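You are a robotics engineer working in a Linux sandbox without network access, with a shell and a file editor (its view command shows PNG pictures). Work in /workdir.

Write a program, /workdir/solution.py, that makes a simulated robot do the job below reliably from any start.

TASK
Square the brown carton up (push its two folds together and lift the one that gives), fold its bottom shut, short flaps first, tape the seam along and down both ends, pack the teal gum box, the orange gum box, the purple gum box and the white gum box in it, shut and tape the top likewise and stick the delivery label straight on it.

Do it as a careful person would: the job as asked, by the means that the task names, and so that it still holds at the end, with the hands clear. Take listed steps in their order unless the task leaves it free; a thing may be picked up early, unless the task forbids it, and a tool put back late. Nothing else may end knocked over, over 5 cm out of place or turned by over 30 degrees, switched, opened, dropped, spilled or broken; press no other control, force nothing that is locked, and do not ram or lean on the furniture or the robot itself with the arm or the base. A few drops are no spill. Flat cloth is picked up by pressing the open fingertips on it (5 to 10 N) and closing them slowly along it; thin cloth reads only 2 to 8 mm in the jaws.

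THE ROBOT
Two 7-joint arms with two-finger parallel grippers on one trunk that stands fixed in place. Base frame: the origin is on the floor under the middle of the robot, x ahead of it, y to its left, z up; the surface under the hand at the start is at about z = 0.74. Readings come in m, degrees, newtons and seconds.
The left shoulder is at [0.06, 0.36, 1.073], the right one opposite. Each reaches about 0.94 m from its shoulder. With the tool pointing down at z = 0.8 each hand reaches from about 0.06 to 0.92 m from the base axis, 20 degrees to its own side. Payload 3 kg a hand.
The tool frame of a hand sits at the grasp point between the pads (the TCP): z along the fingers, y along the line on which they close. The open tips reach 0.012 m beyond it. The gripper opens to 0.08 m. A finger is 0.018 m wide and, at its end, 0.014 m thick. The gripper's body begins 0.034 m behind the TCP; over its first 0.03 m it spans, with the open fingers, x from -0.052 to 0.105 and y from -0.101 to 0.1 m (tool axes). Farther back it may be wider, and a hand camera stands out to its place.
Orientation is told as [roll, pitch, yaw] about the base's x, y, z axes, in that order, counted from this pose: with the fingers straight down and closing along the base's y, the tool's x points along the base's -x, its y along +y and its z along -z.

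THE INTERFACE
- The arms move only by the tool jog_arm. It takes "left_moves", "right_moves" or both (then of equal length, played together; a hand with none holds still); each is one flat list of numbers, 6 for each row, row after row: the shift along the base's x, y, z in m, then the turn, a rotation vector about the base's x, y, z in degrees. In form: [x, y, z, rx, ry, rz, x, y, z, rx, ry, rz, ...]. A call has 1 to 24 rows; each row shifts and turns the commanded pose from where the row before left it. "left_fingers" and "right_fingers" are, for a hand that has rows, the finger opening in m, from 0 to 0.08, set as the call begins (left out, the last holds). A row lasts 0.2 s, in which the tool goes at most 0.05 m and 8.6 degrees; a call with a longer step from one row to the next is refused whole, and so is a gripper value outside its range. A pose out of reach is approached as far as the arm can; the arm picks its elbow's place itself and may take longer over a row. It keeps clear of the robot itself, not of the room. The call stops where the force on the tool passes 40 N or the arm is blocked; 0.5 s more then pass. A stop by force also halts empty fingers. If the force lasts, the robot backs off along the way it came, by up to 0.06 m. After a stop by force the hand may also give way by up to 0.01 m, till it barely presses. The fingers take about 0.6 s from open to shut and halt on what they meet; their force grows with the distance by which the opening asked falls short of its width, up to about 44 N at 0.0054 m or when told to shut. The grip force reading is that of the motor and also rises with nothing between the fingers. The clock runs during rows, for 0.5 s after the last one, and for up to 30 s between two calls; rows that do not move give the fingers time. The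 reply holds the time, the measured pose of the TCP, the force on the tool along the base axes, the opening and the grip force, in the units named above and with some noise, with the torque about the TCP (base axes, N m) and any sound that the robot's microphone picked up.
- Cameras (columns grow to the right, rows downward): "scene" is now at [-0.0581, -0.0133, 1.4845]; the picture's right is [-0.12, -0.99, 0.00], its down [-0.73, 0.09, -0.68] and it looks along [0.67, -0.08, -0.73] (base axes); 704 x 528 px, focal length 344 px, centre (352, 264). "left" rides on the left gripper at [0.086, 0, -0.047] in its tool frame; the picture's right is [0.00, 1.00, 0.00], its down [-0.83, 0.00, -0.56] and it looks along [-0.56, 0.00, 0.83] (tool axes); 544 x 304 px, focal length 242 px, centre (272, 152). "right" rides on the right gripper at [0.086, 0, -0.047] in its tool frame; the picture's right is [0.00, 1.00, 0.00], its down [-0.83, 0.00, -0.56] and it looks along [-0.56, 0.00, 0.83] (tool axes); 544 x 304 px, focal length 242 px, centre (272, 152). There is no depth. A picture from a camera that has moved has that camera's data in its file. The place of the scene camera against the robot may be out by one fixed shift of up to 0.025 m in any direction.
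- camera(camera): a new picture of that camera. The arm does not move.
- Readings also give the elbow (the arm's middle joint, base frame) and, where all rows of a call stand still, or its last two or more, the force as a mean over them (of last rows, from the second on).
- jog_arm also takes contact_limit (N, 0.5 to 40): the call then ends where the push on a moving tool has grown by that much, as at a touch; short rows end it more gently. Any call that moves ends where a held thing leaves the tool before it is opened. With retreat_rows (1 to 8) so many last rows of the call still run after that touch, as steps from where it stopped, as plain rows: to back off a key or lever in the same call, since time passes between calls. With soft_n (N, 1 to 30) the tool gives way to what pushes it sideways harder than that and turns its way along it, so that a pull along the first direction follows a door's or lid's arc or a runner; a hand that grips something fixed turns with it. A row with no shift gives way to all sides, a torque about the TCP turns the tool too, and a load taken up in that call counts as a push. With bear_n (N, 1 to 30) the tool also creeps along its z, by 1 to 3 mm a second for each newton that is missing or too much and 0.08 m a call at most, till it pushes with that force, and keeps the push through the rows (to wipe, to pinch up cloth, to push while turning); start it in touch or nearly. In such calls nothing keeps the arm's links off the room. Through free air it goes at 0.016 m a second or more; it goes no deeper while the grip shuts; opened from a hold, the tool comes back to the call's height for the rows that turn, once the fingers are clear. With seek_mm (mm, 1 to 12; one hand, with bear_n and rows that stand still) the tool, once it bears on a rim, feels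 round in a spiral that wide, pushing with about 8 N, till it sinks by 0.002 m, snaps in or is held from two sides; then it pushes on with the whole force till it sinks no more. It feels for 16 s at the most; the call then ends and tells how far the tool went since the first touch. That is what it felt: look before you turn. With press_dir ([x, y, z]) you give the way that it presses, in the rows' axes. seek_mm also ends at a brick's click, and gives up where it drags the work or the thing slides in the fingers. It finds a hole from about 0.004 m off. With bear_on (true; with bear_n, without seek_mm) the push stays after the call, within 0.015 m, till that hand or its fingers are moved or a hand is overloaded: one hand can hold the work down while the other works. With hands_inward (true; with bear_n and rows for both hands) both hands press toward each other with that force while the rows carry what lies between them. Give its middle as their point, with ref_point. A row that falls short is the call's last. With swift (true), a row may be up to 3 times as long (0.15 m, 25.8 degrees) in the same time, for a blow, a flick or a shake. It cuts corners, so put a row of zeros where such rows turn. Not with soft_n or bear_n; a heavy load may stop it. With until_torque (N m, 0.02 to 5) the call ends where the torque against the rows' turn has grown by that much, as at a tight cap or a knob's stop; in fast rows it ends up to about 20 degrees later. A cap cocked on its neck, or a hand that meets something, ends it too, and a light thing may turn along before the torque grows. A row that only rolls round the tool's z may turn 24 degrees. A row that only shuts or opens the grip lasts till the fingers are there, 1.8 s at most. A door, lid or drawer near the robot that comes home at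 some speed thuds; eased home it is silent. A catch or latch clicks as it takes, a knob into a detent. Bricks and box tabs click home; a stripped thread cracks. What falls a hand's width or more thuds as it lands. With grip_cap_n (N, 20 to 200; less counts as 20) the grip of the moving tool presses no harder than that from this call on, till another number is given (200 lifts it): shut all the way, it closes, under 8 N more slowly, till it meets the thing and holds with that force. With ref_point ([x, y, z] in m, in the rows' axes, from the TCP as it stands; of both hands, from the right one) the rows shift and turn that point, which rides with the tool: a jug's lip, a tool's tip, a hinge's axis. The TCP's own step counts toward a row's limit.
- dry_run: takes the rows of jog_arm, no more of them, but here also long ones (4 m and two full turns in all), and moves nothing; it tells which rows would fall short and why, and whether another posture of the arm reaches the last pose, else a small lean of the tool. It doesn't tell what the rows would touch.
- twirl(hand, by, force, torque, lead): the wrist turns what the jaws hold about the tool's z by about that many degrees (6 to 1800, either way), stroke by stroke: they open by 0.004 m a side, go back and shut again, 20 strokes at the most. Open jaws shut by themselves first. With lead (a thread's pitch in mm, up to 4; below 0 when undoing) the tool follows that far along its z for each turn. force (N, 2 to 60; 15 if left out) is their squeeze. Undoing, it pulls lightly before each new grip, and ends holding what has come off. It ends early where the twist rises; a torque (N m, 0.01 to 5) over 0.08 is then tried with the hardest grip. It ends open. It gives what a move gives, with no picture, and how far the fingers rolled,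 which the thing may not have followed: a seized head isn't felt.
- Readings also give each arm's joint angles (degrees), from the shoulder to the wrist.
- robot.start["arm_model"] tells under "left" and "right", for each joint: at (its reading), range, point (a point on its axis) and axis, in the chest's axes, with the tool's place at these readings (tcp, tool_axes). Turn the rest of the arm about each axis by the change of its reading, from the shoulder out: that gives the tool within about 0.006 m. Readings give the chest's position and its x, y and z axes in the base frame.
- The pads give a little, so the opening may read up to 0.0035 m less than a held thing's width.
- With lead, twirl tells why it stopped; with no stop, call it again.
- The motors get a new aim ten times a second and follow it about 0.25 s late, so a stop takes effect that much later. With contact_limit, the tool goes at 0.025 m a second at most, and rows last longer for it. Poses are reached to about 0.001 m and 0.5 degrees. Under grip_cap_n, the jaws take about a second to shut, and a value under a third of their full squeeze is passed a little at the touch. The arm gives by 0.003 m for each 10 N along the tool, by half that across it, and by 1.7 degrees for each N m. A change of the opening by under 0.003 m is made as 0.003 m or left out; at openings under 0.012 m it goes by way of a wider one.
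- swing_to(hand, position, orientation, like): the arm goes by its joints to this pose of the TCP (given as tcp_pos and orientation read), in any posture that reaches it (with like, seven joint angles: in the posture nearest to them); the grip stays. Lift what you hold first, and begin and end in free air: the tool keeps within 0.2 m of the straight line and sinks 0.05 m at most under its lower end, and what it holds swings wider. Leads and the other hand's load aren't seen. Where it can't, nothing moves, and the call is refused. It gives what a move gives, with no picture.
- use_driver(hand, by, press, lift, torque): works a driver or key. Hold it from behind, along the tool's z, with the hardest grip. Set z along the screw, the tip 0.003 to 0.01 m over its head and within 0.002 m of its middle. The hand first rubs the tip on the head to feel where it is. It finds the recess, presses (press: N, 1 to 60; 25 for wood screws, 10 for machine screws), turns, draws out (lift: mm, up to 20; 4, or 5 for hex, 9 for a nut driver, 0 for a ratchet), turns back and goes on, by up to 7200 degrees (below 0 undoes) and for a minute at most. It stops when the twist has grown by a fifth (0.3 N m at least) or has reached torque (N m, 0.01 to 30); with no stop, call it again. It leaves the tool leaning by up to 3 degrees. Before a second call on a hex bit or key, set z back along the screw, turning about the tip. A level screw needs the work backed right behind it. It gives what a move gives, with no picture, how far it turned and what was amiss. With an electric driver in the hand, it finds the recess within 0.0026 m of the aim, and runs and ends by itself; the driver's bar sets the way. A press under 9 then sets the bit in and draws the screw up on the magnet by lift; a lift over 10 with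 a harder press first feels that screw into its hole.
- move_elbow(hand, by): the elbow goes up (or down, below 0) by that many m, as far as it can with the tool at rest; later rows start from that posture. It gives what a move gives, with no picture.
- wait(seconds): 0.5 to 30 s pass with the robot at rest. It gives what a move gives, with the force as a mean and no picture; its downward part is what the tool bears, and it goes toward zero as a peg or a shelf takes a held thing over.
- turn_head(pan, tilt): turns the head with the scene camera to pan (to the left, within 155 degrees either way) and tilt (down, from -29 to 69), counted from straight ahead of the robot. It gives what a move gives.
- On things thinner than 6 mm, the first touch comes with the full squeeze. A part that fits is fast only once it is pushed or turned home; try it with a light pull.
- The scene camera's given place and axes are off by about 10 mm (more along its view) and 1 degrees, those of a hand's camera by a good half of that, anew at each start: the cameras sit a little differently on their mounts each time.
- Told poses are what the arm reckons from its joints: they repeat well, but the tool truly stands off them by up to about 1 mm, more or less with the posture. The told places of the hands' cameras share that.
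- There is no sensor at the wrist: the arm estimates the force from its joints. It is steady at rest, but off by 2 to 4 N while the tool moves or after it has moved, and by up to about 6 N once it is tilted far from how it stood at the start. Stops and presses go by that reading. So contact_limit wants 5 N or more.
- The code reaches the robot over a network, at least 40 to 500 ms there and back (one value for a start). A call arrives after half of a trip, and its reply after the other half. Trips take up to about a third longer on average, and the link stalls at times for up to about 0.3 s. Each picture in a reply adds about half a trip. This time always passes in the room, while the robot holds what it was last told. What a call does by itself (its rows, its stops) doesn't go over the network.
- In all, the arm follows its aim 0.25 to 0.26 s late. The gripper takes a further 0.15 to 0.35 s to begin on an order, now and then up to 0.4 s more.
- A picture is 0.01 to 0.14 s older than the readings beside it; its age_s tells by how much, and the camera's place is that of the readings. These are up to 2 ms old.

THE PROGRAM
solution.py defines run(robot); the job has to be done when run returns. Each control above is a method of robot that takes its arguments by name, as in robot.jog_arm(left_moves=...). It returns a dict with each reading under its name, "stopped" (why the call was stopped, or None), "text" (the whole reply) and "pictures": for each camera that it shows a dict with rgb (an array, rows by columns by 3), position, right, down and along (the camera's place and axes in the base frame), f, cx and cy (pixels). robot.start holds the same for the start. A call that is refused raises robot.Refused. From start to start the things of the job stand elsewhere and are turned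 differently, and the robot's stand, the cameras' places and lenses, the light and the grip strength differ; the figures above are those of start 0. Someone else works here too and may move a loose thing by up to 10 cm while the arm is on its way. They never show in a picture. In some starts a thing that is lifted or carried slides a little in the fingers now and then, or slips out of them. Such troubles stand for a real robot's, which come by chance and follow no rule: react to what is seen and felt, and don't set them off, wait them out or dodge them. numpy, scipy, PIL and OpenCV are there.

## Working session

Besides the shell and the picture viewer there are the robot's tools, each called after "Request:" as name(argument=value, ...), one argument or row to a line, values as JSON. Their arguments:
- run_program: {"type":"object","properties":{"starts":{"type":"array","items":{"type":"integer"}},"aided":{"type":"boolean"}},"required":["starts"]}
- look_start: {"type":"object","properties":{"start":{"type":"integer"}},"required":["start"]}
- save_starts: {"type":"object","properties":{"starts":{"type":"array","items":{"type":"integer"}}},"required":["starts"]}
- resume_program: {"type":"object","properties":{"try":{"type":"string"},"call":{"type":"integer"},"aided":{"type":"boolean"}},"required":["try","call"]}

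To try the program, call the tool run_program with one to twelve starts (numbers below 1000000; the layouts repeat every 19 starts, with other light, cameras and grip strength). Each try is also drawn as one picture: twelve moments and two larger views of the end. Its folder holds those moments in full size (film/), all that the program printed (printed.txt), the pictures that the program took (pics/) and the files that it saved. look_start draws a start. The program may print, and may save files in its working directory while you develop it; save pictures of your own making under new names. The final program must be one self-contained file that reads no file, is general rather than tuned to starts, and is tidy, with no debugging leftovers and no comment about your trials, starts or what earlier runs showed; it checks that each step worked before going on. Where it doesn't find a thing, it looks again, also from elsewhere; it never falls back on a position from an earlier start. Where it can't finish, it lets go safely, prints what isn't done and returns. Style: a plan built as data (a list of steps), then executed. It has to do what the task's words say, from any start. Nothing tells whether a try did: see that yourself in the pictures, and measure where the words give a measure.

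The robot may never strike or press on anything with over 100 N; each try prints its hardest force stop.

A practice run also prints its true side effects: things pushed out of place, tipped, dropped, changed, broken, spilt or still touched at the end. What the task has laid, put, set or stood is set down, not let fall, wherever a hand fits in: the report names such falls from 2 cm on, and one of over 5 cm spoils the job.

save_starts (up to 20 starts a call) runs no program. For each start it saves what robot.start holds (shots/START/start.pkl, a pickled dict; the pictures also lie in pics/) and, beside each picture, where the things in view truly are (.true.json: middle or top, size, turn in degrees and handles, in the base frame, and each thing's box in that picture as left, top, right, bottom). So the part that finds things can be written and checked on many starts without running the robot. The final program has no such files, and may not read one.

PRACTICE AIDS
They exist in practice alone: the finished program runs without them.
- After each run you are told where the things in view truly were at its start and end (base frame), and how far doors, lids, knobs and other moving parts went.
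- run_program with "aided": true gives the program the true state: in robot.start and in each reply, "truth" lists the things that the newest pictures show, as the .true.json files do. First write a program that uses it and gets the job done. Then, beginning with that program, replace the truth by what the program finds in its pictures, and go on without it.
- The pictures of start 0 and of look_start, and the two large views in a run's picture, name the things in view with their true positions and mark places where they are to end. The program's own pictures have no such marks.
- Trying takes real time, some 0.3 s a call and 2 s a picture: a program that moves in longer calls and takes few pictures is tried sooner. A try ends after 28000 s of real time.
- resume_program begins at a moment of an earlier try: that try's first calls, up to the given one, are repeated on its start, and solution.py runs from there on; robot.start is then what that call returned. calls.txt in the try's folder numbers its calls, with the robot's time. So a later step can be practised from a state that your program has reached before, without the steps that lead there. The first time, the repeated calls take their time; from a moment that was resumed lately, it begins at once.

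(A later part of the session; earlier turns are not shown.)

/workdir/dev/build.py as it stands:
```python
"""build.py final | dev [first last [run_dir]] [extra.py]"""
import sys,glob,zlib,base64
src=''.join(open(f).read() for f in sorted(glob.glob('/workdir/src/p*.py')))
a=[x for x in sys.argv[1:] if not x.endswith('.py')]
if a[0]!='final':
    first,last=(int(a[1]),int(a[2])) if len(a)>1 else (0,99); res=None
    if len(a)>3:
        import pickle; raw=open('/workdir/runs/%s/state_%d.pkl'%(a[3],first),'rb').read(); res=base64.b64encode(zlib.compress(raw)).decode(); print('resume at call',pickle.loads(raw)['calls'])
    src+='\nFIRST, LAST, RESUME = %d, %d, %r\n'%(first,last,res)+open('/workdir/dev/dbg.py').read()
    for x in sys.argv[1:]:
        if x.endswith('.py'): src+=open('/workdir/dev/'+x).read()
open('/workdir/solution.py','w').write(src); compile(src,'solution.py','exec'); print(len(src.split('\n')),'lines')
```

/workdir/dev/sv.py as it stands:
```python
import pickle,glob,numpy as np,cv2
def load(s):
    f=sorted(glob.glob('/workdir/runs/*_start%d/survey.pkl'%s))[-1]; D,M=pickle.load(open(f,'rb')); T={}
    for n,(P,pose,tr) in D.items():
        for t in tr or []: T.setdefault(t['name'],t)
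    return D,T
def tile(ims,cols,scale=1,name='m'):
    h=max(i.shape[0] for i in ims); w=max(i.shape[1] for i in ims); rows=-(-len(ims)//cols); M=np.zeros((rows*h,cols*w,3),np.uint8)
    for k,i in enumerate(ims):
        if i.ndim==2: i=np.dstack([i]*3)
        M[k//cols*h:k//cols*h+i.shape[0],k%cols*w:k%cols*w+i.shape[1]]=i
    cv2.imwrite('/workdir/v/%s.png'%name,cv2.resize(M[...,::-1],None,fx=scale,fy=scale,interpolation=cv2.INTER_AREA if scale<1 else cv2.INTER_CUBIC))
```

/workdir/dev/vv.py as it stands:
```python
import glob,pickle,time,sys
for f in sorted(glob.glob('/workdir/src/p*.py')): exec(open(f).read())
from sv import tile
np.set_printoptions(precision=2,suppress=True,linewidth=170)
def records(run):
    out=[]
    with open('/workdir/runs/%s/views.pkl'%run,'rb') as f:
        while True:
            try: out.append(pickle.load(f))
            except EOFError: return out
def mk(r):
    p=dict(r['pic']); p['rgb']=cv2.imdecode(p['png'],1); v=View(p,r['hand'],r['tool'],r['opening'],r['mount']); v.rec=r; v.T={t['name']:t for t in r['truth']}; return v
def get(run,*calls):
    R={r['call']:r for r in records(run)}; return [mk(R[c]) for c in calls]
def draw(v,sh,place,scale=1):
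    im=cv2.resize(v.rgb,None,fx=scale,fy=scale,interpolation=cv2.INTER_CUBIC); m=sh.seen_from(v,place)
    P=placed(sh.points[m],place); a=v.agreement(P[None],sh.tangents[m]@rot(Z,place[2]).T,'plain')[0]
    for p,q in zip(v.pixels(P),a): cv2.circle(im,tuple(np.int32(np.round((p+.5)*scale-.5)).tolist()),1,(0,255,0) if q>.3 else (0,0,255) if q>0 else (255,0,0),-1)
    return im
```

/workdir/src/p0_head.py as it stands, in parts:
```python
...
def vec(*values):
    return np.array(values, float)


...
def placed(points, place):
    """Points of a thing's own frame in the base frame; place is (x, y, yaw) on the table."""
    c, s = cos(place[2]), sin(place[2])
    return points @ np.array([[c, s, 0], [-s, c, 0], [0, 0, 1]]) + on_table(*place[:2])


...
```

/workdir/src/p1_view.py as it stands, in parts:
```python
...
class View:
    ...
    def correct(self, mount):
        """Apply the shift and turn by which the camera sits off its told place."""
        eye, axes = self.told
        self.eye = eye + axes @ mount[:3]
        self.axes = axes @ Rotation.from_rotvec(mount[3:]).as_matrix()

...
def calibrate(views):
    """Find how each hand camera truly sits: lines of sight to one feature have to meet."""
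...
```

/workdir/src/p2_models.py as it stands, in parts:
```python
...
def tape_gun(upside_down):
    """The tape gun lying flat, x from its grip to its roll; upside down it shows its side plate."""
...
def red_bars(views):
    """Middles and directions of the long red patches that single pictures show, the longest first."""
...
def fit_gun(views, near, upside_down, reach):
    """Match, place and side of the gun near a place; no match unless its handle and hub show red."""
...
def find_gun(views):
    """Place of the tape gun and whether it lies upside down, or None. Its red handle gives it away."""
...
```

```bash
cd /workdir/dev; cat > g7.py <<'E'
exec(open('vv.py').read())
R=records('047_start11'); V=[mk(r) for r in R]; M=calibrate(V[:8]); print(len(V))
T={}
for v in V: T.update(v.T); v.correct(M[v.hand])
print(T.get('red tape gun'))
for n in range(8,len(V)+1,2):
    vs=V[:8] if n==8 else V[8:n]
    print(n,[(np.round(m,3),round(y)) for m,y in red_bars(vs)[:4]],find_gun(vs))
g=T['red tape gun']; p=vec(*placed(vec(-.045,-.0186,0),(*g['centre'][:2],g['yaw']))[:2],g['yaw'])
ims=[]
for v in V[1:8:2]:
    print(fit_gun([v],p,False,.02)); im=draw(v,tape_gun(False),p); ims.append(im); ims.append(np.uint8(np.dstack([v.colours['red']*255]*3)))
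tile(ims,2)
E
python3 g7.py; grep -n "def tile" -A8 sv.py
```

```text
18
{'name': 'red tape gun', 'centre': [0.726, -0.506, 0.769], 'size': [0.307, 0.125, 0.058], 'yaw': -19.0, 'tilt': 0, 'foot_top_z': [0.74, 0.798], 'handles': [[0.632, -0.492, 0.769]]}
8 [(array([ 0.64, -0.49,  0.74]), 161), (array([ 0.64, -0.49,  0.74]), 161), (array([ 0.62, -0.49,  0.74]), 162), (array([ 0.61, -0.48,  0.74]), 164)] None
10 [(array([ 0.64, -0.49,  0.74]), 161), (array([ 0.79, -0.5 ,  0.74]), -179), (array([0.86, 0.22, 0.74]), 54)] None
12 [(array([ 0.64, -0.49,  0.74]), 161), (array([ 0.64, -0.49,  0.74]), 161), (array([ 0.79, -0.5 ,  0.74]), -179), (array([0.86, 0.22, 0.74]), 54)] None
14 [(array([ 0.64, -0.49,  0.74]), 161), (array([ 0.64, -0.49,  0.74]), 161), (array([ 0.62, -0.49,  0.74]), 164), (array([ 0.78, -0.49,  0.74]), 180)] None
16 [(array([ 0.64, -0.49,  0.74]), 161), (array([ 0.64, -0.49,  0.74]), 161), (array([ 0.62, -0.49,  0.74]), 163), (array([ 0.62, -0.49,  0.74]), 164)] None
18 [(array([ 0.64, -0.49,  0.74]), 161), (array([ 0.64, -0.49,  0.74]), 161), (array([ 0.64, -0.5 ,  0.74]), 160), (array([ 0.62, -0.49,  0.74]), 163)] (array([  0.68,  -0.51, 340.56]), False)
(np.float64(0.0), array([  0.68,  -0.51, -18.72]), False)
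(np.float64(0.0), array([  0.68,  -0.51, -19.58]), False)
(np.float64(0.0), array([  0.68,  -0.51, -19.51]), False)
(np.float64(0.0), array([  0.68,  -0.51, -19.27]), False)
7:def tile(ims,cols,scale=1,name='m'):
8-    h=max(i.shape[0] for i in ims); w=max(i.shape[1] for i in ims); rows=-(-len(ims)//cols); M=np.zeros((rows*h,cols*w,3),np.uint8)
9-    for k,i in enumerate(ims):
10-        if i.ndim==2: i=np.dstack([i]*3)
11-        M[k//cols*h:k//cols*h+i.shape[0],k%cols*w:k%cols*w+i.shape[1]]=i
12-    cv2.imwrite('/workdir/v/%s.png'%name,cv2.resize(M[...,::-1],None,fx=scale,fy=scale,interpolation=cv2.INTER_AREA if scale<1 else cv2.INTER_CUBIC))
```

View /workdir/v/m.png

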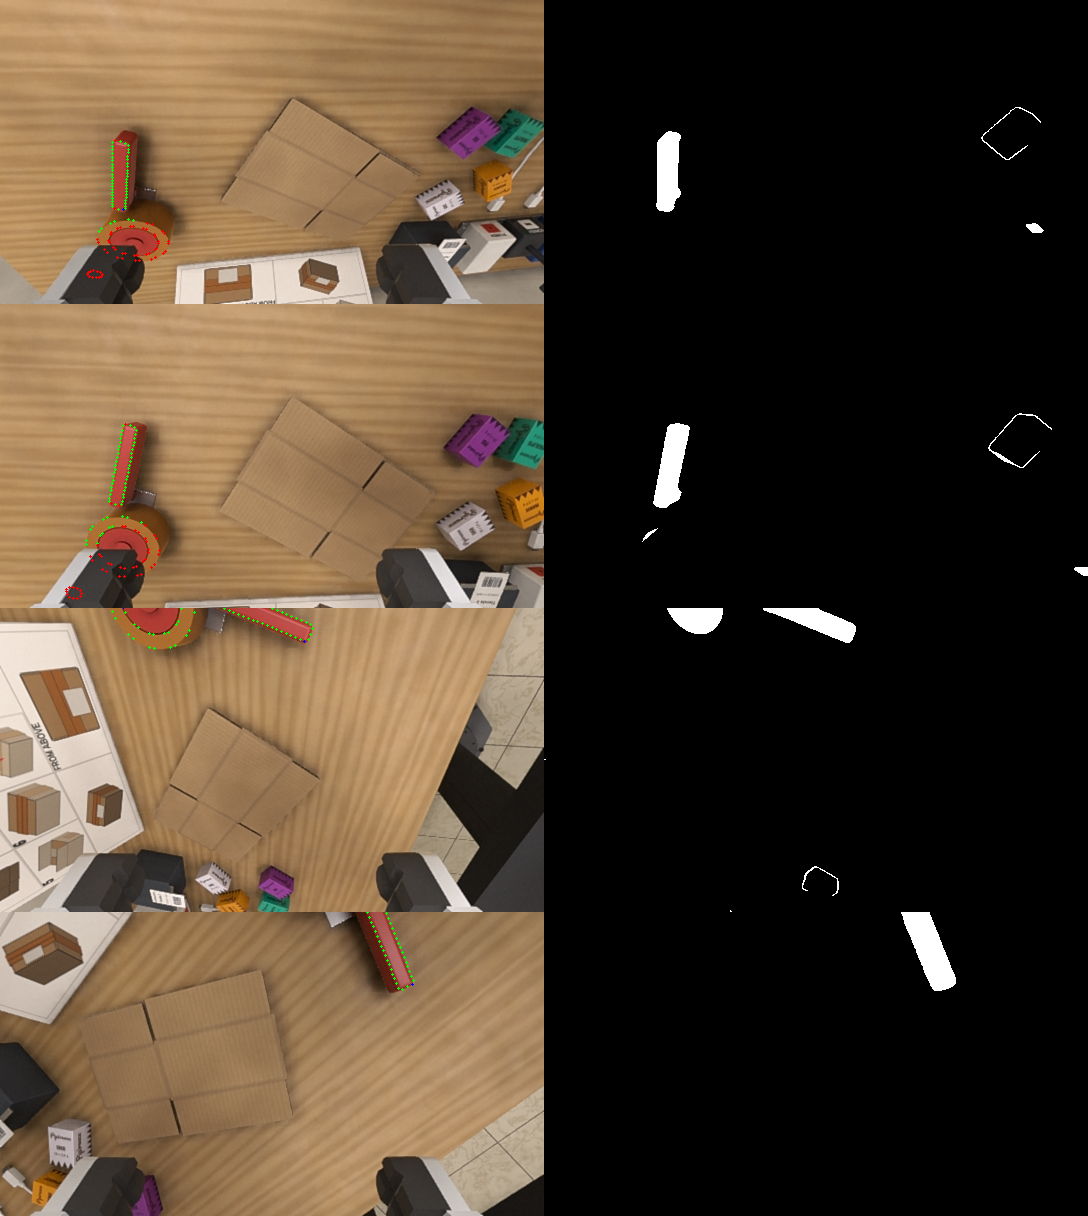

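```bash
cd /workdir/dev; python3 build.py dev 0 8 x5.py; python3 -m pyflakes ../solution.py 2>&1 | head
```

```text
1697 lines
python3.13: No module named pyflakes
```

Request:
run_program(
  starts=[0,4,9,1,10,11,13,14],
  aided=true,
)

```text
start 0: the program ran to its end; ended at 775 s after 388 calls; force stops 0; side effects: none; picture: runs/048_start0/film.png
truly, at the start (base frame, m): brown carton middle [0.54, -0.164, 0.742], turned -136.0 degrees; teal gum box middle [0.566, 0.025, 0.758], turned -92.0 degrees; brown carton inside top [0.511, -0.134, 0.806], turned -136.0 degrees; orange gum box middle [0.506, 0.109, 0.758], turned -76.0 degrees; purple gum box middle [0.671, 0.003, 0.758], turned -151.0 degrees; white gum box middle [0.635, 0.112, 0.758], turned -17.0 degrees; delivery label middle [0.764, 0.11, 0.815], turned -96.0 degrees; brown carton left top flap middle [0.617, -0.195, 0.748], turned to 0.0 degrees (shut 90.0, open 0.0); brown carton left wall middle [0.564, -0.141, 0.748], turned to 2.0 degrees (shut 90.0, open 0.0); brown carton front top flap middle [0.596, -0.221, 0.742], turned to 0.0 degrees (shut 90.0, open 0.0); brown carton back wall middle [0.451, -0.251, 0.75], turned to 178.0 degrees (shut 90.0, open 0.0); brown carton back top flap middle [0.507, -0.308, 0.75], turned to 0.0 degrees (shut 90.0, open 0.0); brown carton left bottom flap middle [0.51, -0.087, 0.748], turned to 0.0 degrees (shut 90.0, open 0.0); brown carton front bottom flap middle [0.484, -0.107, 0.742], turned to 0.0 degrees (shut 90.0, open 0.0); brown carton back bottom flap middle [0.395, -0.194, 0.75], turned to 0.0 degrees (shut 90.0, open 0.0); white lead middle [0.591, 0.28, 0.743]
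truly, at the end (base frame, m): brown carton middle [0.524, 0.067, 0.851], turned -176.0 degrees; teal gum box middle [0.461, 0.59, 0.758], turned -180.0 degrees; brown carton inside top [0.529, 0.002, 0.894], turned -176.0 degrees; orange gum box middle [0.46, 0.49, 0.758], turned -180.0 degrees; purple gum box middle [0.46, 0.29, 0.758], turned 90.0 degrees; white gum box middle [0.46, 0.389, 0.758], turned -92.0 degrees; delivery label middle [0.764, 0.11, 0.815], turned -96.0 degrees; brown carton front bottom flap middle [0.526, 0.043, 0.921], turned to 48.8 degrees (shut 90.0, open 0.0); brown carton back bottom flap middle [0.526, -0.038, 0.921], turned to 48.9 degrees (shut 90.0, open 0.0); brown carton right bottom flap middle [0.461, -0.004, 0.896], turned to 89.3 degrees (shut 90.0, open 0.0); brown carton back wall middle [0.527, -0.062, 0.851], turned to 93.1 degrees (shut 90.0, open 0.0); brown carton right wall middle [0.429, -0.005, 0.851], turned to 86.9 degrees (shut 90.0, open 0.0); brown carton left bottom flap middle [0.591, 0.009, 0.896], turned to 89.5 degrees (shut 90.0, open 0.0); brown carton left wall middle [0.622, 0.009, 0.851], turned to 86.9 degrees (shut 90.0, open 0.0); brown carton front top flap middle [0.524, 0.066, 0.771], turned to 0.4 degrees (shut 90.0, open 0.0); brown carton right top flap middle [0.429, -0.005, 0.775], turned to -0.0 degrees (shut 90.0, open 0.0)
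truly, parts that move: brown carton left top flap turns from 90 (shut) to 0 (open) degrees: 0 at the start, 0 to 0 on the way, 0 at the end; brown carton left wall turns from 90 (shut) to 0 (open) degrees: 2 at the start, 2 to 135 on the way, 86.9 at the end; brown carton front top flap turns from 90 (shut) to 0 (open) degrees: 0 at the start, 0 to 0.4 on the way, 0.4 at the end; brown carton back wall turns from 90 (shut) to 0 (open) degrees: 178 at the start, 45 to 178 on the way, 93.1 at the end; brown carton back top flap turns from 90 (shut) to 0 (open) degrees: 0 at the start, 0 to 2 on the way, 1.2 at the end; brown carton left bottom flap turns from 90 (shut) to 0 (open) degrees: 0 at the start, 0 to 149.1 on the way, 89.5 at the end; brown carton front bottom flap turns from 90 (shut) to 0 (open) degrees: 0 at the start, -1.1 to 84.5 on the way, 48.8 at the end; brown carton back bottom flap turns from 90 (shut) to 0 (open) degrees: 0 at the start, 0 to 84.8 on the way, 48.9 at the end
tape the bottom: the tape gun is not to be seen
tape the bottom: the tape gun is not to be seen
tape the bottom: the tape gun is not to be seen
tape the bottom: the tape gun is not to be seen
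tape the bottom: the tape gun is not to be seen
tape the bottom: the tape gun is not to be seen
Not done: tape the bottom; put the tape gun back

start 4: the program ran to its end; ended at 297 s after 156 calls; force stops 0; side effects: none; picture: runs/048_start4/film.png
truly, at the start (base frame, m): brown carton middle [0.622, -0.096, 0.742], turned -106.0 degrees; teal gum box middle [0.517, 0.108, 0.758], turned 154.0 degrees; brown carton inside top [0.581, -0.084, 0.806], turned -106.0 degrees; orange gum box middle [0.676, 0.205, 0.758], turned -84.0 degrees; purple gum box middle [0.789, 0.27, 0.758], turned -179.0 degrees; white gum box middle [0.729, 0.065, 0.758], turned -96.0 degrees; delivery label middle [0.799, 0.151, 0.815], turned -91.0 degrees; brown carton back top flap middle [0.663, -0.238, 0.75], turned to 0.0 degrees (shut 90.0, open 0.0); brown carton back wall middle [0.587, -0.215, 0.75], turned to 178.0 degrees (shut 90.0, open 0.0); white lead middle [0.641, 0.38, 0.743]; brown carton back bottom flap middle [0.51, -0.193, 0.75], turned to 0.0 degrees (shut 90.0, open 0.0); red tape gun middle [0.695, -0.445, 0.769], turned 9.0 degrees; brown carton front top flap middle [0.699, -0.118, 0.742], turned to 0.0 degrees (shut 90.0, open 0.0); brown carton left top flap middle [0.704, -0.086, 0.748], turned to 0.0 degrees (shut 90.0, open 0.0); brown carton left wall middle [0.631, -0.064, 0.748], turned to 2.0 degrees (shut 90.0, open 0.0); brown carton front bottom flap middle [0.545, -0.073, 0.742], turned to 0.0 degrees (shut 90.0, open 0.0)
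truly, at the end (base frame, m): brown carton middle [0.622, -0.096, 0.742], turned -106.0 degrees; teal gum box middle [0.517, 0.108, 0.758], turned 154.0 degrees; brown carton inside top [0.581, -0.084, 0.806], turned -106.0 degrees; orange gum box middle [0.471, 0.571, 0.758], turned -176.0 degrees; purple gum box middle [0.789, 0.27, 0.758], turned -179.0 degrees; white gum box middle [0.729, 0.065, 0.758], turned -96.0 degrees; delivery label middle [0.799, 0.151, 0.815], turned -91.0 degrees; brown carton back bottom flap middle [0.51, -0.193, 0.75], turned to 0.0 degrees (shut 90.0, open 0.0); brown carton front bottom flap middle [0.545, -0.073, 0.742], turned to 0.0 degrees (shut 90.0, open 0.0); brown carton left bottom flap middle [0.558, -0.043, 0.748], turned to 0.0 degrees (shut 90.0, open 0.0); brown carton back wall middle [0.587, -0.215, 0.75], turned to 178.0 degrees (shut 90.0, open 0.0); brown carton left wall middle [0.631, -0.064, 0.748], turned to 2.0 degrees (shut 90.0, open 0.0); brown carton back top flap middle [0.663, -0.238, 0.75], turned to 0.0 degrees (shut 90.0, open 0.0)
truly, parts that move: brown carton back top flap turns from 90 (shut) to 0 (open) degrees: 0 at the start, 0 to 0 on the way, 0 at the end; brown carton back wall turns from 90 (shut) to 0 (open) degrees: 178 at the start, 178 to 178 on the way, 178 at the end; brown carton back bottom flap turns from 90 (shut) to 0 (open) degrees: 0 at the start, 0 to 0 on the way, 0 at the end; brown carton front top flap turns from 90 (shut) to 0 (open) degrees: 0 at the start, 0 to 0 on the way, 0 at the end; brown carton left top flap turns from 90 (shut) to 0 (open) degrees: 0 at the start, 0 to 0 on the way, 0 at the end; brown carton left wall turns from 90 (shut) to 0 (open)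 degrees: 2 at the start, 2 to 2 on the way, 2 at the end; brown carton front bottom flap turns from 90 (shut) to 0 (open) degrees: 0 at the start, 0 to 0 on the way, 0 at the end; brown carton left bottom flap turns from 90 (shut) to 0 (open) degrees: 0 at the start, 0 to 0 on the way, 0 at the end
set the gum boxes aside: stopped in row 13 (left hand): the held thing left the tool; the commanded pose is now the measured one
set the gum boxes aside: the orange gum box is not to be seen
set the gum boxes aside: the orange gum box is not to be seen
set the gum boxes aside: the orange gum box is not to be seen
set the gum boxes aside: the orange gum box is not to be seen
set the gum boxes aside: the orange gum box is not to be seen
Not done: set the gum boxes aside; draw the flat carton near; square the carton up; stand it bottom up; fold the short bottom flaps; turn it lengthwise; fold the long bottom flaps; drop test; tape the bottom; put the tape gun back

start 9: the program ran to its end; ended at 704 s after 312 calls; force stops 0; side effects: none; picture: runs/048_start9/film.png
truly, at the start (base frame, m): teal gum box middle [0.691, 0.133, 0.758], turned -77.0 degrees; brown carton inside top [0.726, -0.16, 0.806], turned 151.0 degrees; orange gum box middle [0.641, 0.238, 0.758], turned 3.0 degrees; purple gum box middle [0.718, 0.045, 0.758], turned 126.0 degrees; white gum box middle [0.792, 0.189, 0.758], turned 115.0 degrees; delivery label middle [0.89, 0.16, 0.815], turned -63.0 degrees; brown carton back top flap middle [0.557, -0.207, 0.75], turned to 0.0 degrees (shut 90.0, open 0.0); brown carton back wall middle [0.596, -0.137, 0.75], turned to 178.0 degrees (shut 90.0, open 0.0); brown carton right bottom flap middle [0.604, -0.054, 0.744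], turned to -0.0 degrees (shut 90.0, open 0.0); brown carton back bottom flap middle [0.635, -0.066, 0.75], turned to 0.0 degrees (shut 90.0, open 0.0); brown carton front top flap middle [0.667, -0.267, 0.742], turned to 0.0 degrees (shut 90.0, open 0.0); brown carton left top flap middle [0.697, -0.279, 0.748], turned to 0.0 degrees (shut 90.0, open 0.0); brown carton left wall middle [0.734, -0.212, 0.748], turned to 2.0 degrees (shut 90.0, open 0.0); white lead middle [0.691, 0.38, 0.743]; brown carton front bottom flap middle [0.744, -0.127, 0.742], turned to 0.0 degrees (shut 90.0, open 0.0); red tape gun middle [0.672, -0.393, 0.769], turned -6.0 degrees
truly, at the end (base frame, m): brown carton middle [0.459, 0.174, 0.851], turned -117.0 degrees; teal gum box middle [0.46, 0.49, 0.758], turned -180.0 degrees; brown carton inside top [0.516, 0.145, 0.894], turned -117.0 degrees; orange gum box middle [0.46, 0.591, 0.758], turned 0.0 degrees; purple gum box middle [0.46, 0.39, 0.758], turned 0.0 degrees; white gum box middle [0.461, 0.29, 0.758], turned 0.0 degrees; delivery label middle [0.89, 0.16, 0.815], turned -63.0 degrees; brown carton front bottom flap middle [0.48, 0.163, 0.921], turned to 48.9 degrees (shut 90.0, open 0.0); brown carton back bottom flap middle [0.549, 0.121, 0.921], turned to 48.9 degrees (shut 90.0, open 0.0); brown carton right bottom flap middle [0.487, 0.083, 0.896], turned to 89.4 degrees (shut 90.0, open 0.0); brown carton left bottom flap middle [0.542, 0.201, 0.895], turned to 90.4 degrees (shut 90.0, open 0.0); brown carton right wall middle [0.471, 0.055, 0.851], turned to 86.9 degrees (shut 90.0, open 0.0); brown carton back wall middle [0.57, 0.11, 0.851], turned to 93.1 degrees (shut 90.0, open 0.0); brown carton left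 wall middle [0.558, 0.228, 0.851], turned to 86.9 degrees (shut 90.0, open 0.0); brown carton front top flap middle [0.459, 0.173, 0.771], turned to 1.7 degrees (shut 90.0, open 0.0); brown carton right top flap middle [0.471, 0.056, 0.775], turned to -0.0 degrees (shut 90.0, open 0.0)
truly, parts that move: brown carton back top flap turns from 90 (shut) to 0 (open) degrees: 0 at the start, 0 to 1.6 on the way, 0.1 at the end; brown carton back wall turns from 90 (shut) to 0 (open) degrees: 178 at the start, 45 to 178 on the way, 93.1 at the end; brown carton right bottom flap turns from 90 (shut) to 0 (open) degrees: -0 at the start, -0 to 149.7 on the way, 89.4 at the end; brown carton back bottom flap turns from 90 (shut) to 0 (open) degrees: 0 at the start, 0 to 85.1 on the way, 48.9 at the end; brown carton front top flap turns from 90 (shut) to 0 (open) degrees: 0 at the start, 0 to 1.7 on the way, 1.7 at the end; brown carton left top flap turns from 90 (shut) to 0 (open) degrees: 0 at the start, 0 to 0 on the way, 0 at the end; brown carton left wall turns from 90 (shut) to 0 (open) degrees: 2 at the start, 2 to 135 on the way, 86.9 at the end; brown carton front bottom flap turns from 90 (shut) to 0 (open) degrees: 0 at the start, -1.1 to 84.9 on the way, 48.9 at the end
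set the gum boxes aside: the fingers met something on the way down
set the gum boxes aside: the teal gum box was not where it should be
drop test: a pose is out of reach
tape the bottom: a pose is out of reach
tape the bottom: a pose is out of reach
tape the bottom: a pose is out of reach
tape the bottom: a pose is out of reach
tape the bottom: a pose is out of reach
tape the bottom: a pose is out of reach
Not done: tape the bottom; put the tape gun back

start 1: the program ran to its end; ended at 1030 s after 548 calls; force stops 0; side effects: none; picture: runs/048_start1/film.png
truly, at the start (base frame, m): brown carton middle [0.737, -0.069, 0.742], turned -105.0 degrees; teal gum box middle [0.686, 0.171, 0.758], turned 138.0 degrees; brown carton inside top [0.697, -0.058, 0.806], turned -105.0 degrees; orange gum box middle [0.575, 0.024, 0.758], turned 177.0 degrees; purple gum box middle [0.804, 0.109, 0.758], turned -92.0 degrees; white gum box middle [0.53, 0.203, 0.758], turned 27.0 degrees; delivery label middle [0.881, 0.177, 0.815], turned -82.0 degrees; brown carton back bottom flap middle [0.627, -0.168, 0.75], turned to 0.0 degrees (shut 90.0, open 0.0); brown carton back wall middle [0.704, -0.189, 0.75], turned to 178.0 degrees (shut 90.0, open 0.0); brown carton front bottom flap middle [0.66, -0.048, 0.742], turned to 0.0 degrees (shut 90.0, open 0.0); brown carton left bottom flap middle [0.672, -0.017, 0.748], turned to 0.0 degrees (shut 90.0, open 0.0); brown carton left wall middle [0.746, -0.037, 0.748], turned to 2.0 degrees (shut 90.0, open 0.0); brown carton back top flap middle [0.782, -0.211, 0.75], turned to 0.0 degrees (shut 90.0, open 0.0); red tape gun middle [0.652, -0.373, 0.769], turned -22.0 degrees; brown carton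 front top flap middle [0.815, -0.09, 0.742], turned to 0.0 degrees (shut 90.0, open 0.0); brown carton left top flap middle [0.819, -0.058, 0.748], turned to 0.0 degrees (shut 90.0, open 0.0)
truly, at the end (base frame, m): brown carton middle [0.529, 0.064, 0.851], turned -175.0 degrees; teal gum box middle [0.46, 0.391, 0.758], turned 0.0 degrees; brown carton inside top [0.535, 0.0, 0.894], turned -175.0 degrees; orange gum box middle [0.46, 0.49, 0.758], turned -179.0 degrees; purple gum box middle [0.461, 0.29, 0.758], turned 180.0 degrees; white gum box middle [0.46, 0.59, 0.758], turned 0.0 degrees; delivery label middle [0.881, 0.177, 0.815], turned -82.0 degrees; brown carton back bottom flap middle [0.532, -0.041, 0.921], turned to 48.5 degrees (shut 90.0, open 0.0); brown carton front bottom flap middle [0.531, 0.04, 0.92], turned to 49.4 degrees (shut 90.0, open 0.0); brown carton right bottom flap middle [0.467, -0.007, 0.895], turned to 90.5 degrees (shut 90.0, open 0.0); brown carton back wall middle [0.534, -0.064, 0.851], turned to 93.1 degrees (shut 90.0, open 0.0); brown carton right wall middle [0.435, -0.009, 0.851], turned to 86.9 degrees (shut 90.0, open 0.0); brown carton left bottom flap middle [0.596, 0.007, 0.896], turned to 90.3 degrees (shut 90.0, open 0.0); brown carton left wall middle [0.628, 0.008, 0.851], turned to 86.9 degrees (shut 90.0, open 0.0); brown carton right top flap middle [0.435, -0.009, 0.775], turned to -0.0 degrees (shut 90.0, open 0.0); brown carton front top flap middle [0.529, 0.064, 0.771], turned to 0.6 degrees (shut 90.0, open 0.0)
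truly, parts that move: brown carton back bottom flap turns from 90 (shut) to 0 (open) degrees: 0 at the start, 0 to 84.6 on the way, 48.5 at the end; brown carton back wall turns from 90 (shut) to 0 (open) degrees: 178 at the start, 45 to 178 on the way, 93.1 at the end; brown carton front bottom flap turns from 90 (shut) to 0 (open) degrees: 0 at the start, -1.1 to 85.9 on the way, 49.4 at the end; brown carton left bottom flap turns from 90 (shut) to 0 (open) degrees: 0 at the start, 0 to 151.1 on the way, 90.3 at the end; brown carton left wall turns from 90 (shut) to 0 (open) degrees: 2 at the start, 2 to 135 on the way, 86.9 at the end; brown carton back top flap turns from 90 (shut) to 0 (open) degrees: 0 at the start, -0.1 to 0.8 on the way, 0.7 at the end; brown carton front top flap turns from 90 (shut) to 0 (open) degrees: 0 at the start, 0 to 0.7 on the way, 0.6 at the end; brown carton left top flap turns from 90 (shut) to 0 (open) degrees: 0 at the start, 0 to 0 on the way, 0 at the end
tape the bottom: the tape gun is not to be seen
tape the bottom: the tape gun is not to be seen
tape the bottom: the tape gun is not to be seen
tape the bottom: the tape gun is not to be seen
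tape the bottom: the tape gun is not to be seen
tape the bottom: the tape gun is not to be seen
Not done: tape the bottom; put the tape gun back

start 10: the program ran to its end; ended at 1348 s after 695 calls; force stops 0; side effects: none; picture: runs/048_start10/film.png
truly, at the start (base frame, m): brown carton middle [0.681, -0.236, 0.742], turned -87.0 degrees; teal gum box middle [0.611, -0.035, 0.758], turned 137.0 degrees; brown carton inside top [0.639, -0.238, 0.806], turned -87.0 degrees; orange gum box middle [0.476, -0.154, 0.758], turned -167.0 degrees; purple gum box middle [0.728, -0.063, 0.758], turned 32.0 degrees; white gum box middle [0.702, 0.04, 0.758], turned 87.0 degrees; delivery label middle [0.795, 0.062, 0.815], turned -86.0 degrees; brown carton back bottom flap middle [0.606, -0.364, 0.75], turned to 0.0 degrees (shut 90.0, open 0.0); brown carton back wall middle [0.686, -0.361, 0.75], turned to 178.0 degrees (shut 90.0, open 0.0); brown carton front bottom flap middle [0.601, -0.239, 0.742], turned to 0.0 degrees (shut 90.0, open 0.0); brown carton left bottom flap middle [0.603, -0.207, 0.748], turned to 0.0 degrees (shut 90.0, open 0.0); brown carton left wall middle [0.679, -0.203, 0.748], turned to 2.0 degrees (shut 90.0, open 0.0); brown carton back top flap middle [0.766, -0.357, 0.75], turned to 0.0 degrees (shut 90.0, open 0.0); brown carton front top flap middle [0.761, -0.232, 0.742], turned to 0.0 degrees (shut 90.0, open 0.0); brown carton left top flap middle [0.755, -0.2, 0.748], turned to 0.0 degrees (shut 90.0, open 0.0); white lead middle [0.641, 0.23, 0.743]
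truly, at the end (base frame, m): brown carton middle [0.53, 0.064, 0.851], turned -175.0 degrees; teal gum box middle [0.461, 0.489, 0.758], turned 0.0 degrees; brown carton inside top [0.536, 0.0, 0.894], turned -175.0 degrees; orange gum box middle [0.461, 0.59, 0.758], turned 180.0 degrees; purple gum box middle [0.36, 0.26, 0.758], turned 90.0 degrees; white gum box middle [0.461, 0.391, 0.758], turned 0.0 degrees; delivery label middle [0.795, 0.062, 0.815], turned -86.0 degrees; brown carton front bottom flap middle [0.532, 0.041, 0.921], turned to 47.2 degrees (shut 90.0, open 0.0); brown carton back bottom flap middle [0.534, -0.04, 0.921], turned to 48.6 degrees (shut 90.0, open 0.0); brown carton right bottom flap middle [0.468, -0.007, 0.895], turned to 90.6 degrees (shut 90.0, open 0.0); brown carton back wall middle [0.536, -0.064, 0.851], turned to 92.6 degrees (shut 90.0, open 0.0); brown carton right wall middle [0.436, -0.008, 0.851], turned to 87.4 degrees (shut 90.0, open 0.0); brown carton left bottom flap middle [0.597, 0.007, 0.896], turned to 89.4 degrees (shut 90.0, open 0.0); red tape gun middle [0.46, -0.238, 0.789], turned -31.0 degrees; brown carton left wall middle [0.629, 0.008, 0.851], turned to 87.4 degrees (shut 90.0, open 0.0); brown carton right top flap middle [0.436, -0.008, 0.775], turned to -0.0 degrees (shut 90.0, open 0.0)
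truly, parts that move: brown carton back bottom flap turns from 90 (shut) to 0 (open) degrees: 0 at the start, 0 to 84.6 on the way, 48.6 at the end; brown carton back wall turns from 90 (shut) to 0 (open) degrees: 178 at the start, 45 to 178 on the way, 92.6 at the end; brown carton front bottom flap turns from 90 (shut) to 0 (open) degrees: 0 at the start, -1.1 to 82.2 on the way, 47.2 at the end; brown carton left bottom flap turns from 90 (shut) to 0 (open) degrees: 0 at the start, 0 to 149.7 on the way, 89.4 at the end; brown carton left wall turns from 90 (shut) to 0 (open) degrees: 2 at the start, 2 to 135 on the way, 87.4 at the end; brown carton back top flap turns from 90 (shut) to 0 (open) degrees: 0 at the start, 0 to 1.1 on the way, 1 at the end; brown carton front top flap turns from 90 (shut) to 0 (open) degrees: 0 at the start, -0.1 to 0.7 on the way, -0.1 at the end; brown carton left top flap turns from 90 (shut) to 0 (open) degrees: 0 at the start, 0 to 0 on the way, 0 at the end
tape the bottom: the tape gun is not to be seen
tape the bottom: the tape gun is not to be seen
tape the bottom: the tape gun is not to be seen
tape the bottom: the tape gun is not to be seen
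tape the bottom: the tape gun is not to be seen
tape the bottom: the tape gun is not to be seen
Not done: tape the bottom; put the tape gun back

start 11: the program ran to its end; ended at 1168 s after 631 calls; force stops 0; side effects: none; picture: runs/048_start11/film.png
truly, at the start (base frame, m): brown carton middle [0.75, -0.124, 0.742], turned -123.0 degrees; teal gum box middle [0.616, 0.138, 0.758], turned -108.0 degrees; brown carton inside top [0.714, -0.101, 0.806], turned -123.0 degrees; orange gum box middle [0.725, 0.163, 0.758], turned -61.0 degrees; purple gum box middle [0.61, 0.052, 0.758], turned -125.0 degrees; white gum box middle [0.766, 0.068, 0.758], turned -142.0 degrees; delivery label middle [0.859, 0.079, 0.815], turned -96.0 degrees; brown carton back bottom flap middle [0.615, -0.186, 0.75], turned to 0.0 degrees (shut 90.0, open 0.0); brown carton back wall middle [0.682, -0.229, 0.75], turned to 178.0 degrees (shut 90.0, open 0.0); brown carton front bottom flap middle [0.682, -0.081, 0.742], turned to 0.0 degrees (shut 90.0, open 0.0); white lead middle [0.691, 0.28, 0.743]; brown carton left bottom flap middle [0.703, -0.055, 0.748], turned to 0.0 degrees (shut 90.0, open 0.0); brown carton back top flap middle [0.75, -0.272, 0.75], turned to 0.0 degrees (shut 90.0, open 0.0); brown carton left wall middle [0.767, -0.096, 0.748], turned to 2.0 degrees (shut 90.0, open 0.0); white plug middle [0.809, 0.328, 0.746], turned -90.0 degrees; white plug middle [0.809, 0.232, 0.746], turned -90.0 degrees
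truly, at the end (base frame, m): brown carton middle [0.527, 0.065, 0.851], turned -176.0 degrees; teal gum box middle [0.46, 0.491, 0.758], turned -180.0 degrees; brown carton inside top [0.532, 0.001, 0.894], turned -176.0 degrees; orange gum box middle [0.46, 0.39, 0.758], turned 180.0 degrees; purple gum box middle [0.46, 0.59, 0.758], turned -180.0 degrees; white gum box middle [0.46, 0.289, 0.758], turned 90.0 degrees; delivery label middle [0.859, 0.079, 0.815], turned -96.0 degrees; brown carton back bottom flap middle [0.528, -0.04, 0.921], turned to 48.4 degrees (shut 90.0, open 0.0); brown carton front bottom flap middle [0.529, 0.041, 0.921], turned to 49.0 degrees (shut 90.0, open 0.0); brown carton right bottom flap middle [0.464, -0.006, 0.896], turned to 89.6 degrees (shut 90.0, open 0.0); brown carton back wall middle [0.53, -0.064, 0.851], turned to 93.1 degrees (shut 90.0, open 0.0); brown carton right wall middle [0.432, -0.007, 0.851], turned to 86.9 degrees (shut 90.0, open 0.0); brown carton left bottom flap middle [0.593, 0.007, 0.896], turned to 89.5 degrees (shut 90.0, open 0.0); brown carton left wall middle [0.625, 0.008, 0.851], turned to 86.9 degrees (shut 90.0, open 0.0); brown carton right top flap middle [0.432, -0.006, 0.775], turned to -0.0 degrees (shut 90.0, open 0.0); brown carton front top flap middle [0.527, 0.065, 0.771], turned to 0.5 degrees (shut 90.0, open 0.0)
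truly, parts that move: brown carton back bottom flap turns from 90 (shut) to 0 (open) degrees: 0 at the start, 0 to 84 on the way, 48.4 at the end; brown carton back wall turns from 90 (shut) to 0 (open) degrees: 178 at the start, 45 to 178 on the way, 93.1 at the end; brown carton front bottom flap turns from 90 (shut) to 0 (open) degrees: 0 at the start, -1.3 to 85 on the way, 49 at the end; brown carton left bottom flap turns from 90 (shut) to 0 (open) degrees: 0 at the start, 0 to 149.7 on the way, 89.5 at the end; brown carton back top flap turns from 90 (shut) to 0 (open) degrees: 0 at the start, 0 to 0.6 on the way, 0.4 at the end; brown carton left wall turns from 90 (shut) to 0 (open) degrees: 2 at the start, 2 to 135 on the way, 86.9 at the end; brown carton right bottom flap turns from 90 (shut) to 0 (open) degrees: -0 at the start, -0 to 150 on the way, 89.6 at the end; brown carton right wall turns from 90 (shut) to 0 (open) degrees: 2 at the start, 2 to 90.6 on the way, 86.9 at the end
tape the bottom: the tape gun is not to be seen
tape the bottom: the tape gun is not to be seen
tape the bottom: the tape gun is not to be seen
tape the bottom: the tape gun is not to be seen
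tape the bottom: the tape gun is not to be seen
tape the bottom: the tape gun is not to be seen
Not done: tape the bottom; put the tape gun back

start 13: the program ran to its end; ended at 694 s after 389 calls; force stops 0; side effects: none; picture: runs/048_start13/film.png
truly, at the start (base frame, m): brown carton middle [0.7, -0.077, 0.742], turned -79.0 degrees; teal gum box middle [0.531, 0.064, 0.758], turned 66.0 degrees; brown carton inside top [0.659, -0.085, 0.806], turned -79.0 degrees; orange gum box middle [0.667, 0.173, 0.758], turned 166.0 degrees; purple gum box middle [0.53, 0.179, 0.758], turned 90.0 degrees; white gum box middle [0.598, 0.288, 0.758], turned 7.0 degrees; delivery label middle [0.757, 0.163, 0.815], turned -72.0 degrees; brown carton back bottom flap middle [0.645, -0.215, 0.75], turned to 0.0 degrees (shut 90.0, open 0.0); brown carton back wall middle [0.724, -0.2, 0.75], turned to 178.0 degrees (shut 90.0, open 0.0); red tape gun middle [0.732, -0.37, 0.769], turned -3.0 degrees; brown carton front bottom flap middle [0.622, -0.092, 0.742], turned to 0.0 degrees (shut 90.0, open 0.0); brown carton back top flap middle [0.802, -0.185, 0.75], turned to 0.0 degrees (shut 90.0, open 0.0); brown carton left bottom flap middle [0.619, -0.059, 0.748], turned to 0.0 degrees (shut 90.0, open 0.0); brown carton left wall middle [0.694, -0.045, 0.748], turned to 2.0 degrees (shut 90.0, open 0.0); brown carton front top flap middle [0.779, -0.062, 0.742], turned to 0.0 degrees (shut 90.0, open 0.0); brown carton left top flap middle [0.769, -0.031, 0.748], turned to 0.0 degrees (shut 90.0, open 0.0)
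truly, at the end (base frame, m): brown carton middle [0.517, 0.065, 0.851], turned -174.0 degrees; teal gum box middle [0.461, 0.589, 0.758], turned 0.0 degrees; brown carton inside top [0.524, 0.001, 0.894], turned -174.0 degrees; orange gum box middle [0.461, 0.288, 0.758], turned 90.0 degrees; purple gum box middle [0.461, 0.489, 0.758], turned 0.0 degrees; white gum box middle [0.461, 0.389, 0.758], turned 0.0 degrees; delivery label middle [0.757, 0.163, 0.815], turned -72.0 degrees; brown carton front bottom flap middle [0.52, 0.041, 0.921], turned to 48.6 degrees (shut 90.0, open 0.0); brown carton back bottom flap middle [0.521, -0.04, 0.92], turned to 49.8 degrees (shut 90.0, open 0.0); brown carton right bottom flap middle [0.456, -0.008, 0.896], turned to 89.5 degrees (shut 90.0, open 0.0); brown carton back wall middle [0.523, -0.064, 0.851], turned to 93.1 degrees (shut 90.0, open 0.0); brown carton right wall middle [0.424, -0.009, 0.851], turned to 86.9 degrees (shut 90.0, open 0.0); brown carton left bottom flap middle [0.585, 0.008, 0.896], turned to 89.5 degrees (shut 90.0, open 0.0); brown carton left wall middle [0.617, 0.01, 0.851], turned to 86.9 degrees (shut 90.0, open 0.0); brown carton right top flap middle [0.424, -0.009, 0.775], turned to -0.0 degrees (shut 90.0, open 0.0); brown carton front top flap middle [0.517, 0.064, 0.771], turned to 0.8 degrees (shut 90.0, open 0.0)
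truly, parts that move: brown carton back bottom flap turns from 90 (shut) to 0 (open) degrees: 0 at the start, 0 to 86.4 on the way, 49.8 at the end; brown carton back wall turns from 90 (shut) to 0 (open) degrees: 178 at the start, 45 to 178 on the way, 93.1 at the end; brown carton front bottom flap turns from 90 (shut) to 0 (open) degrees: 0 at the start, -1.2 to 84.3 on the way, 48.6 at the end; brown carton back top flap turns from 90 (shut) to 0 (open) degrees: 0 at the start, 0 to 2.5 on the way, 0.7 at the end; brown carton left bottom flap turns from 90 (shut) to 0 (open) degrees: 0 at the start, 0 to 149.3 on the way, 89.5 at the end; brown carton left wall turns from 90 (shut) to 0 (open) degrees: 2 at the start, 2 to 135 on the way, 86.9 at the end; brown carton front top flap turns from 90 (shut) to 0 (open) degrees: 0 at the start, 0 to 0.8 on the way, 0.8 at the end; brown carton left top flap turns from 90 (shut) to 0 (open) degrees: 0 at the start, 0 to 0 on the way, 0 at the end
tape the bottom: the tape gun is not to be seen
tape the bottom: the tape gun is not to be seen
tape the bottom: the tape gun is not to be seen
tape the bottom: the tape gun is not to be seen
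tape the bottom: the tape gun is not to be seen
tape the bottom: the tape gun is not to be seen
Not done: tape the bottom; put the tape gun back

start 14: the program ran to its end; ended at 1187 s after 249 calls; force stops 1, the hardest at 40 N; side effects: none; picture: runs/048_start14/film.png
truly, at the start (base frame, m): brown carton middle [0.556, -0.104, 0.742], turned -78.0 degrees; teal gum box middle [0.56, 0.111, 0.758], turned -52.0 degrees; brown carton inside top [0.515, -0.112, 0.806], turned -78.0 degrees; orange gum box middle [0.69, 0.175, 0.758], turned 62.0 degrees; purple gum box middle [0.672, 0.269, 0.758], turned 65.0 degrees; white gum box middle [0.44, 0.262, 0.758], turned 14.0 degrees; delivery label middle [0.791, 0.141, 0.815], turned -92.0 degrees; brown carton back wall middle [0.582, -0.226, 0.75], turned to 178.0 degrees (shut 90.0, open 0.0); brown carton back top flap middle [0.66, -0.209, 0.75], turned to 0.0 degrees (shut 90.0, open 0.0); brown carton back bottom flap middle [0.504, -0.242, 0.75], turned to 0.0 degrees (shut 90.0, open 0.0); brown carton front top flap middle [0.634, -0.087, 0.742], turned to 0.0 degrees (shut 90.0, open 0.0); brown carton left wall middle [0.549, -0.072, 0.748], turned to 2.0 degrees (shut 90.0, open 0.0); brown carton left top flap middle [0.624, -0.056, 0.748], turned to 0.0 degrees (shut 90.0, open 0.0); brown carton front bottom flap middle [0.478, -0.12, 0.742], turned to 0.0 degrees (shut 90.0, open 0.0); brown carton left bottom flap middle [0.475, -0.088, 0.748], turned to 0.0 degrees (shut 90.0, open 0.0); red tape gun middle [0.665, -0.417, 0.769], turned -4.0 degrees
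truly, at the end (base frame, m): brown carton middle [0.469, 0.083, 0.742], turned -89.0 degrees; teal gum box middle [0.461, 0.391, 0.758], turned 180.0 degrees; brown carton inside top [0.427, 0.083, 0.806], turned -89.0 degrees; orange gum box middle [0.461, 0.29, 0.758], turned -1.0 degrees; purple gum box middle [0.462, 0.589, 0.758], turned 0.0 degrees; white gum box middle [0.461, 0.49, 0.758], turned 0.0 degrees; delivery label middle [0.791, 0.141, 0.815], turned -92.0 degrees; brown carton back bottom flap middle [0.391, -0.014, 0.825], turned to 0.0 degrees (shut 90.0, open 0.0); brown carton back wall middle [0.471, -0.013, 0.825], turned to 140.3 degrees (shut 90.0, open 0.0); brown carton left bottom flap middle [0.392, 0.13, 0.785], turned to 0.0 degrees (shut 90.0, open 0.0); brown carton left wall middle [0.468, 0.132, 0.785], turned to 39.7 degrees (shut 90.0, open 0.0); brown carton back top flap middle [0.551, -0.011, 0.825], turned to 0.0 degrees (shut 90.0, open 0.0); brown carton right bottom flap middle [0.395, -0.062, 0.782], turned to -0.0 degrees (shut 90.0, open 0.0); brown carton right wall middle [0.472, -0.061, 0.782], turned to 39.7 degrees (shut 90.0, open 0.0); brown carton left top flap middle [0.544, 0.133, 0.785], turned to 0.0 degrees (shut 90.0, open 0.0); brown carton right top flap middle [0.548, -0.059, 0.782], turned to -0.1 degrees (shut 90.0, open 0.0)
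truly, parts that move: brown carton back wall turns from 90 (shut) to 0 (open) degrees: 178 at the start, 87.8 to 178 on the way, 140.3 at the end; brown carton back top flap turns from 90 (shut) to 0 (open) degrees: 0 at the start, 0 to 0 on the way, 0 at the end; brown carton back bottom flap turns from 90 (shut) to 0 (open) degrees: 0 at the start, 0 to 0 on the way, 0 at the end; brown carton front top flap turns from 90 (shut) to 0 (open) degrees: 0 at the start, 0 to 0.3 on the way, 0.2 at the end; brown carton left wall turns from 90 (shut) to 0 (open) degrees: 2 at the start, 2 to 92.2 on the way, 39.7 at the end; brown carton left top flap turns from 90 (shut) to 0 (open) degrees: 0 at the start, 0 to 0 on the way, 0 at the end; brown carton front bottom flap turns from 90 (shut) to 0 (open) degrees: 0 at the start, 0 to 0.8 on the way, 0.7 at the end; brown carton left bottom flap turns from 90 (shut) to 0 (open) degrees: 0 at the start, 0 to 0 on the way, 0 at the end
set the gum boxes aside: the fingers met something on the way down
set the gum boxes aside: the purple gum box was not where it should be
square the carton up: stopped in row 5 (right hand): the force on the tool passed its limit at 40 N (the readings are from after the stop); the commanded pose is now the measured one
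square the carton up: the carton is not to be seen
square the carton up: the carton is not to be seen
square the carton up: the carton is not to be seen
square the carton up: the carton is not to be seen
square the carton up: the carton is not to be seen
Not done: square the carton up; stand it bottom up; fold the short bottom flaps; turn it lengthwise; fold the long bottom flaps; drop test; tape the bottom; put the tape gun back
```

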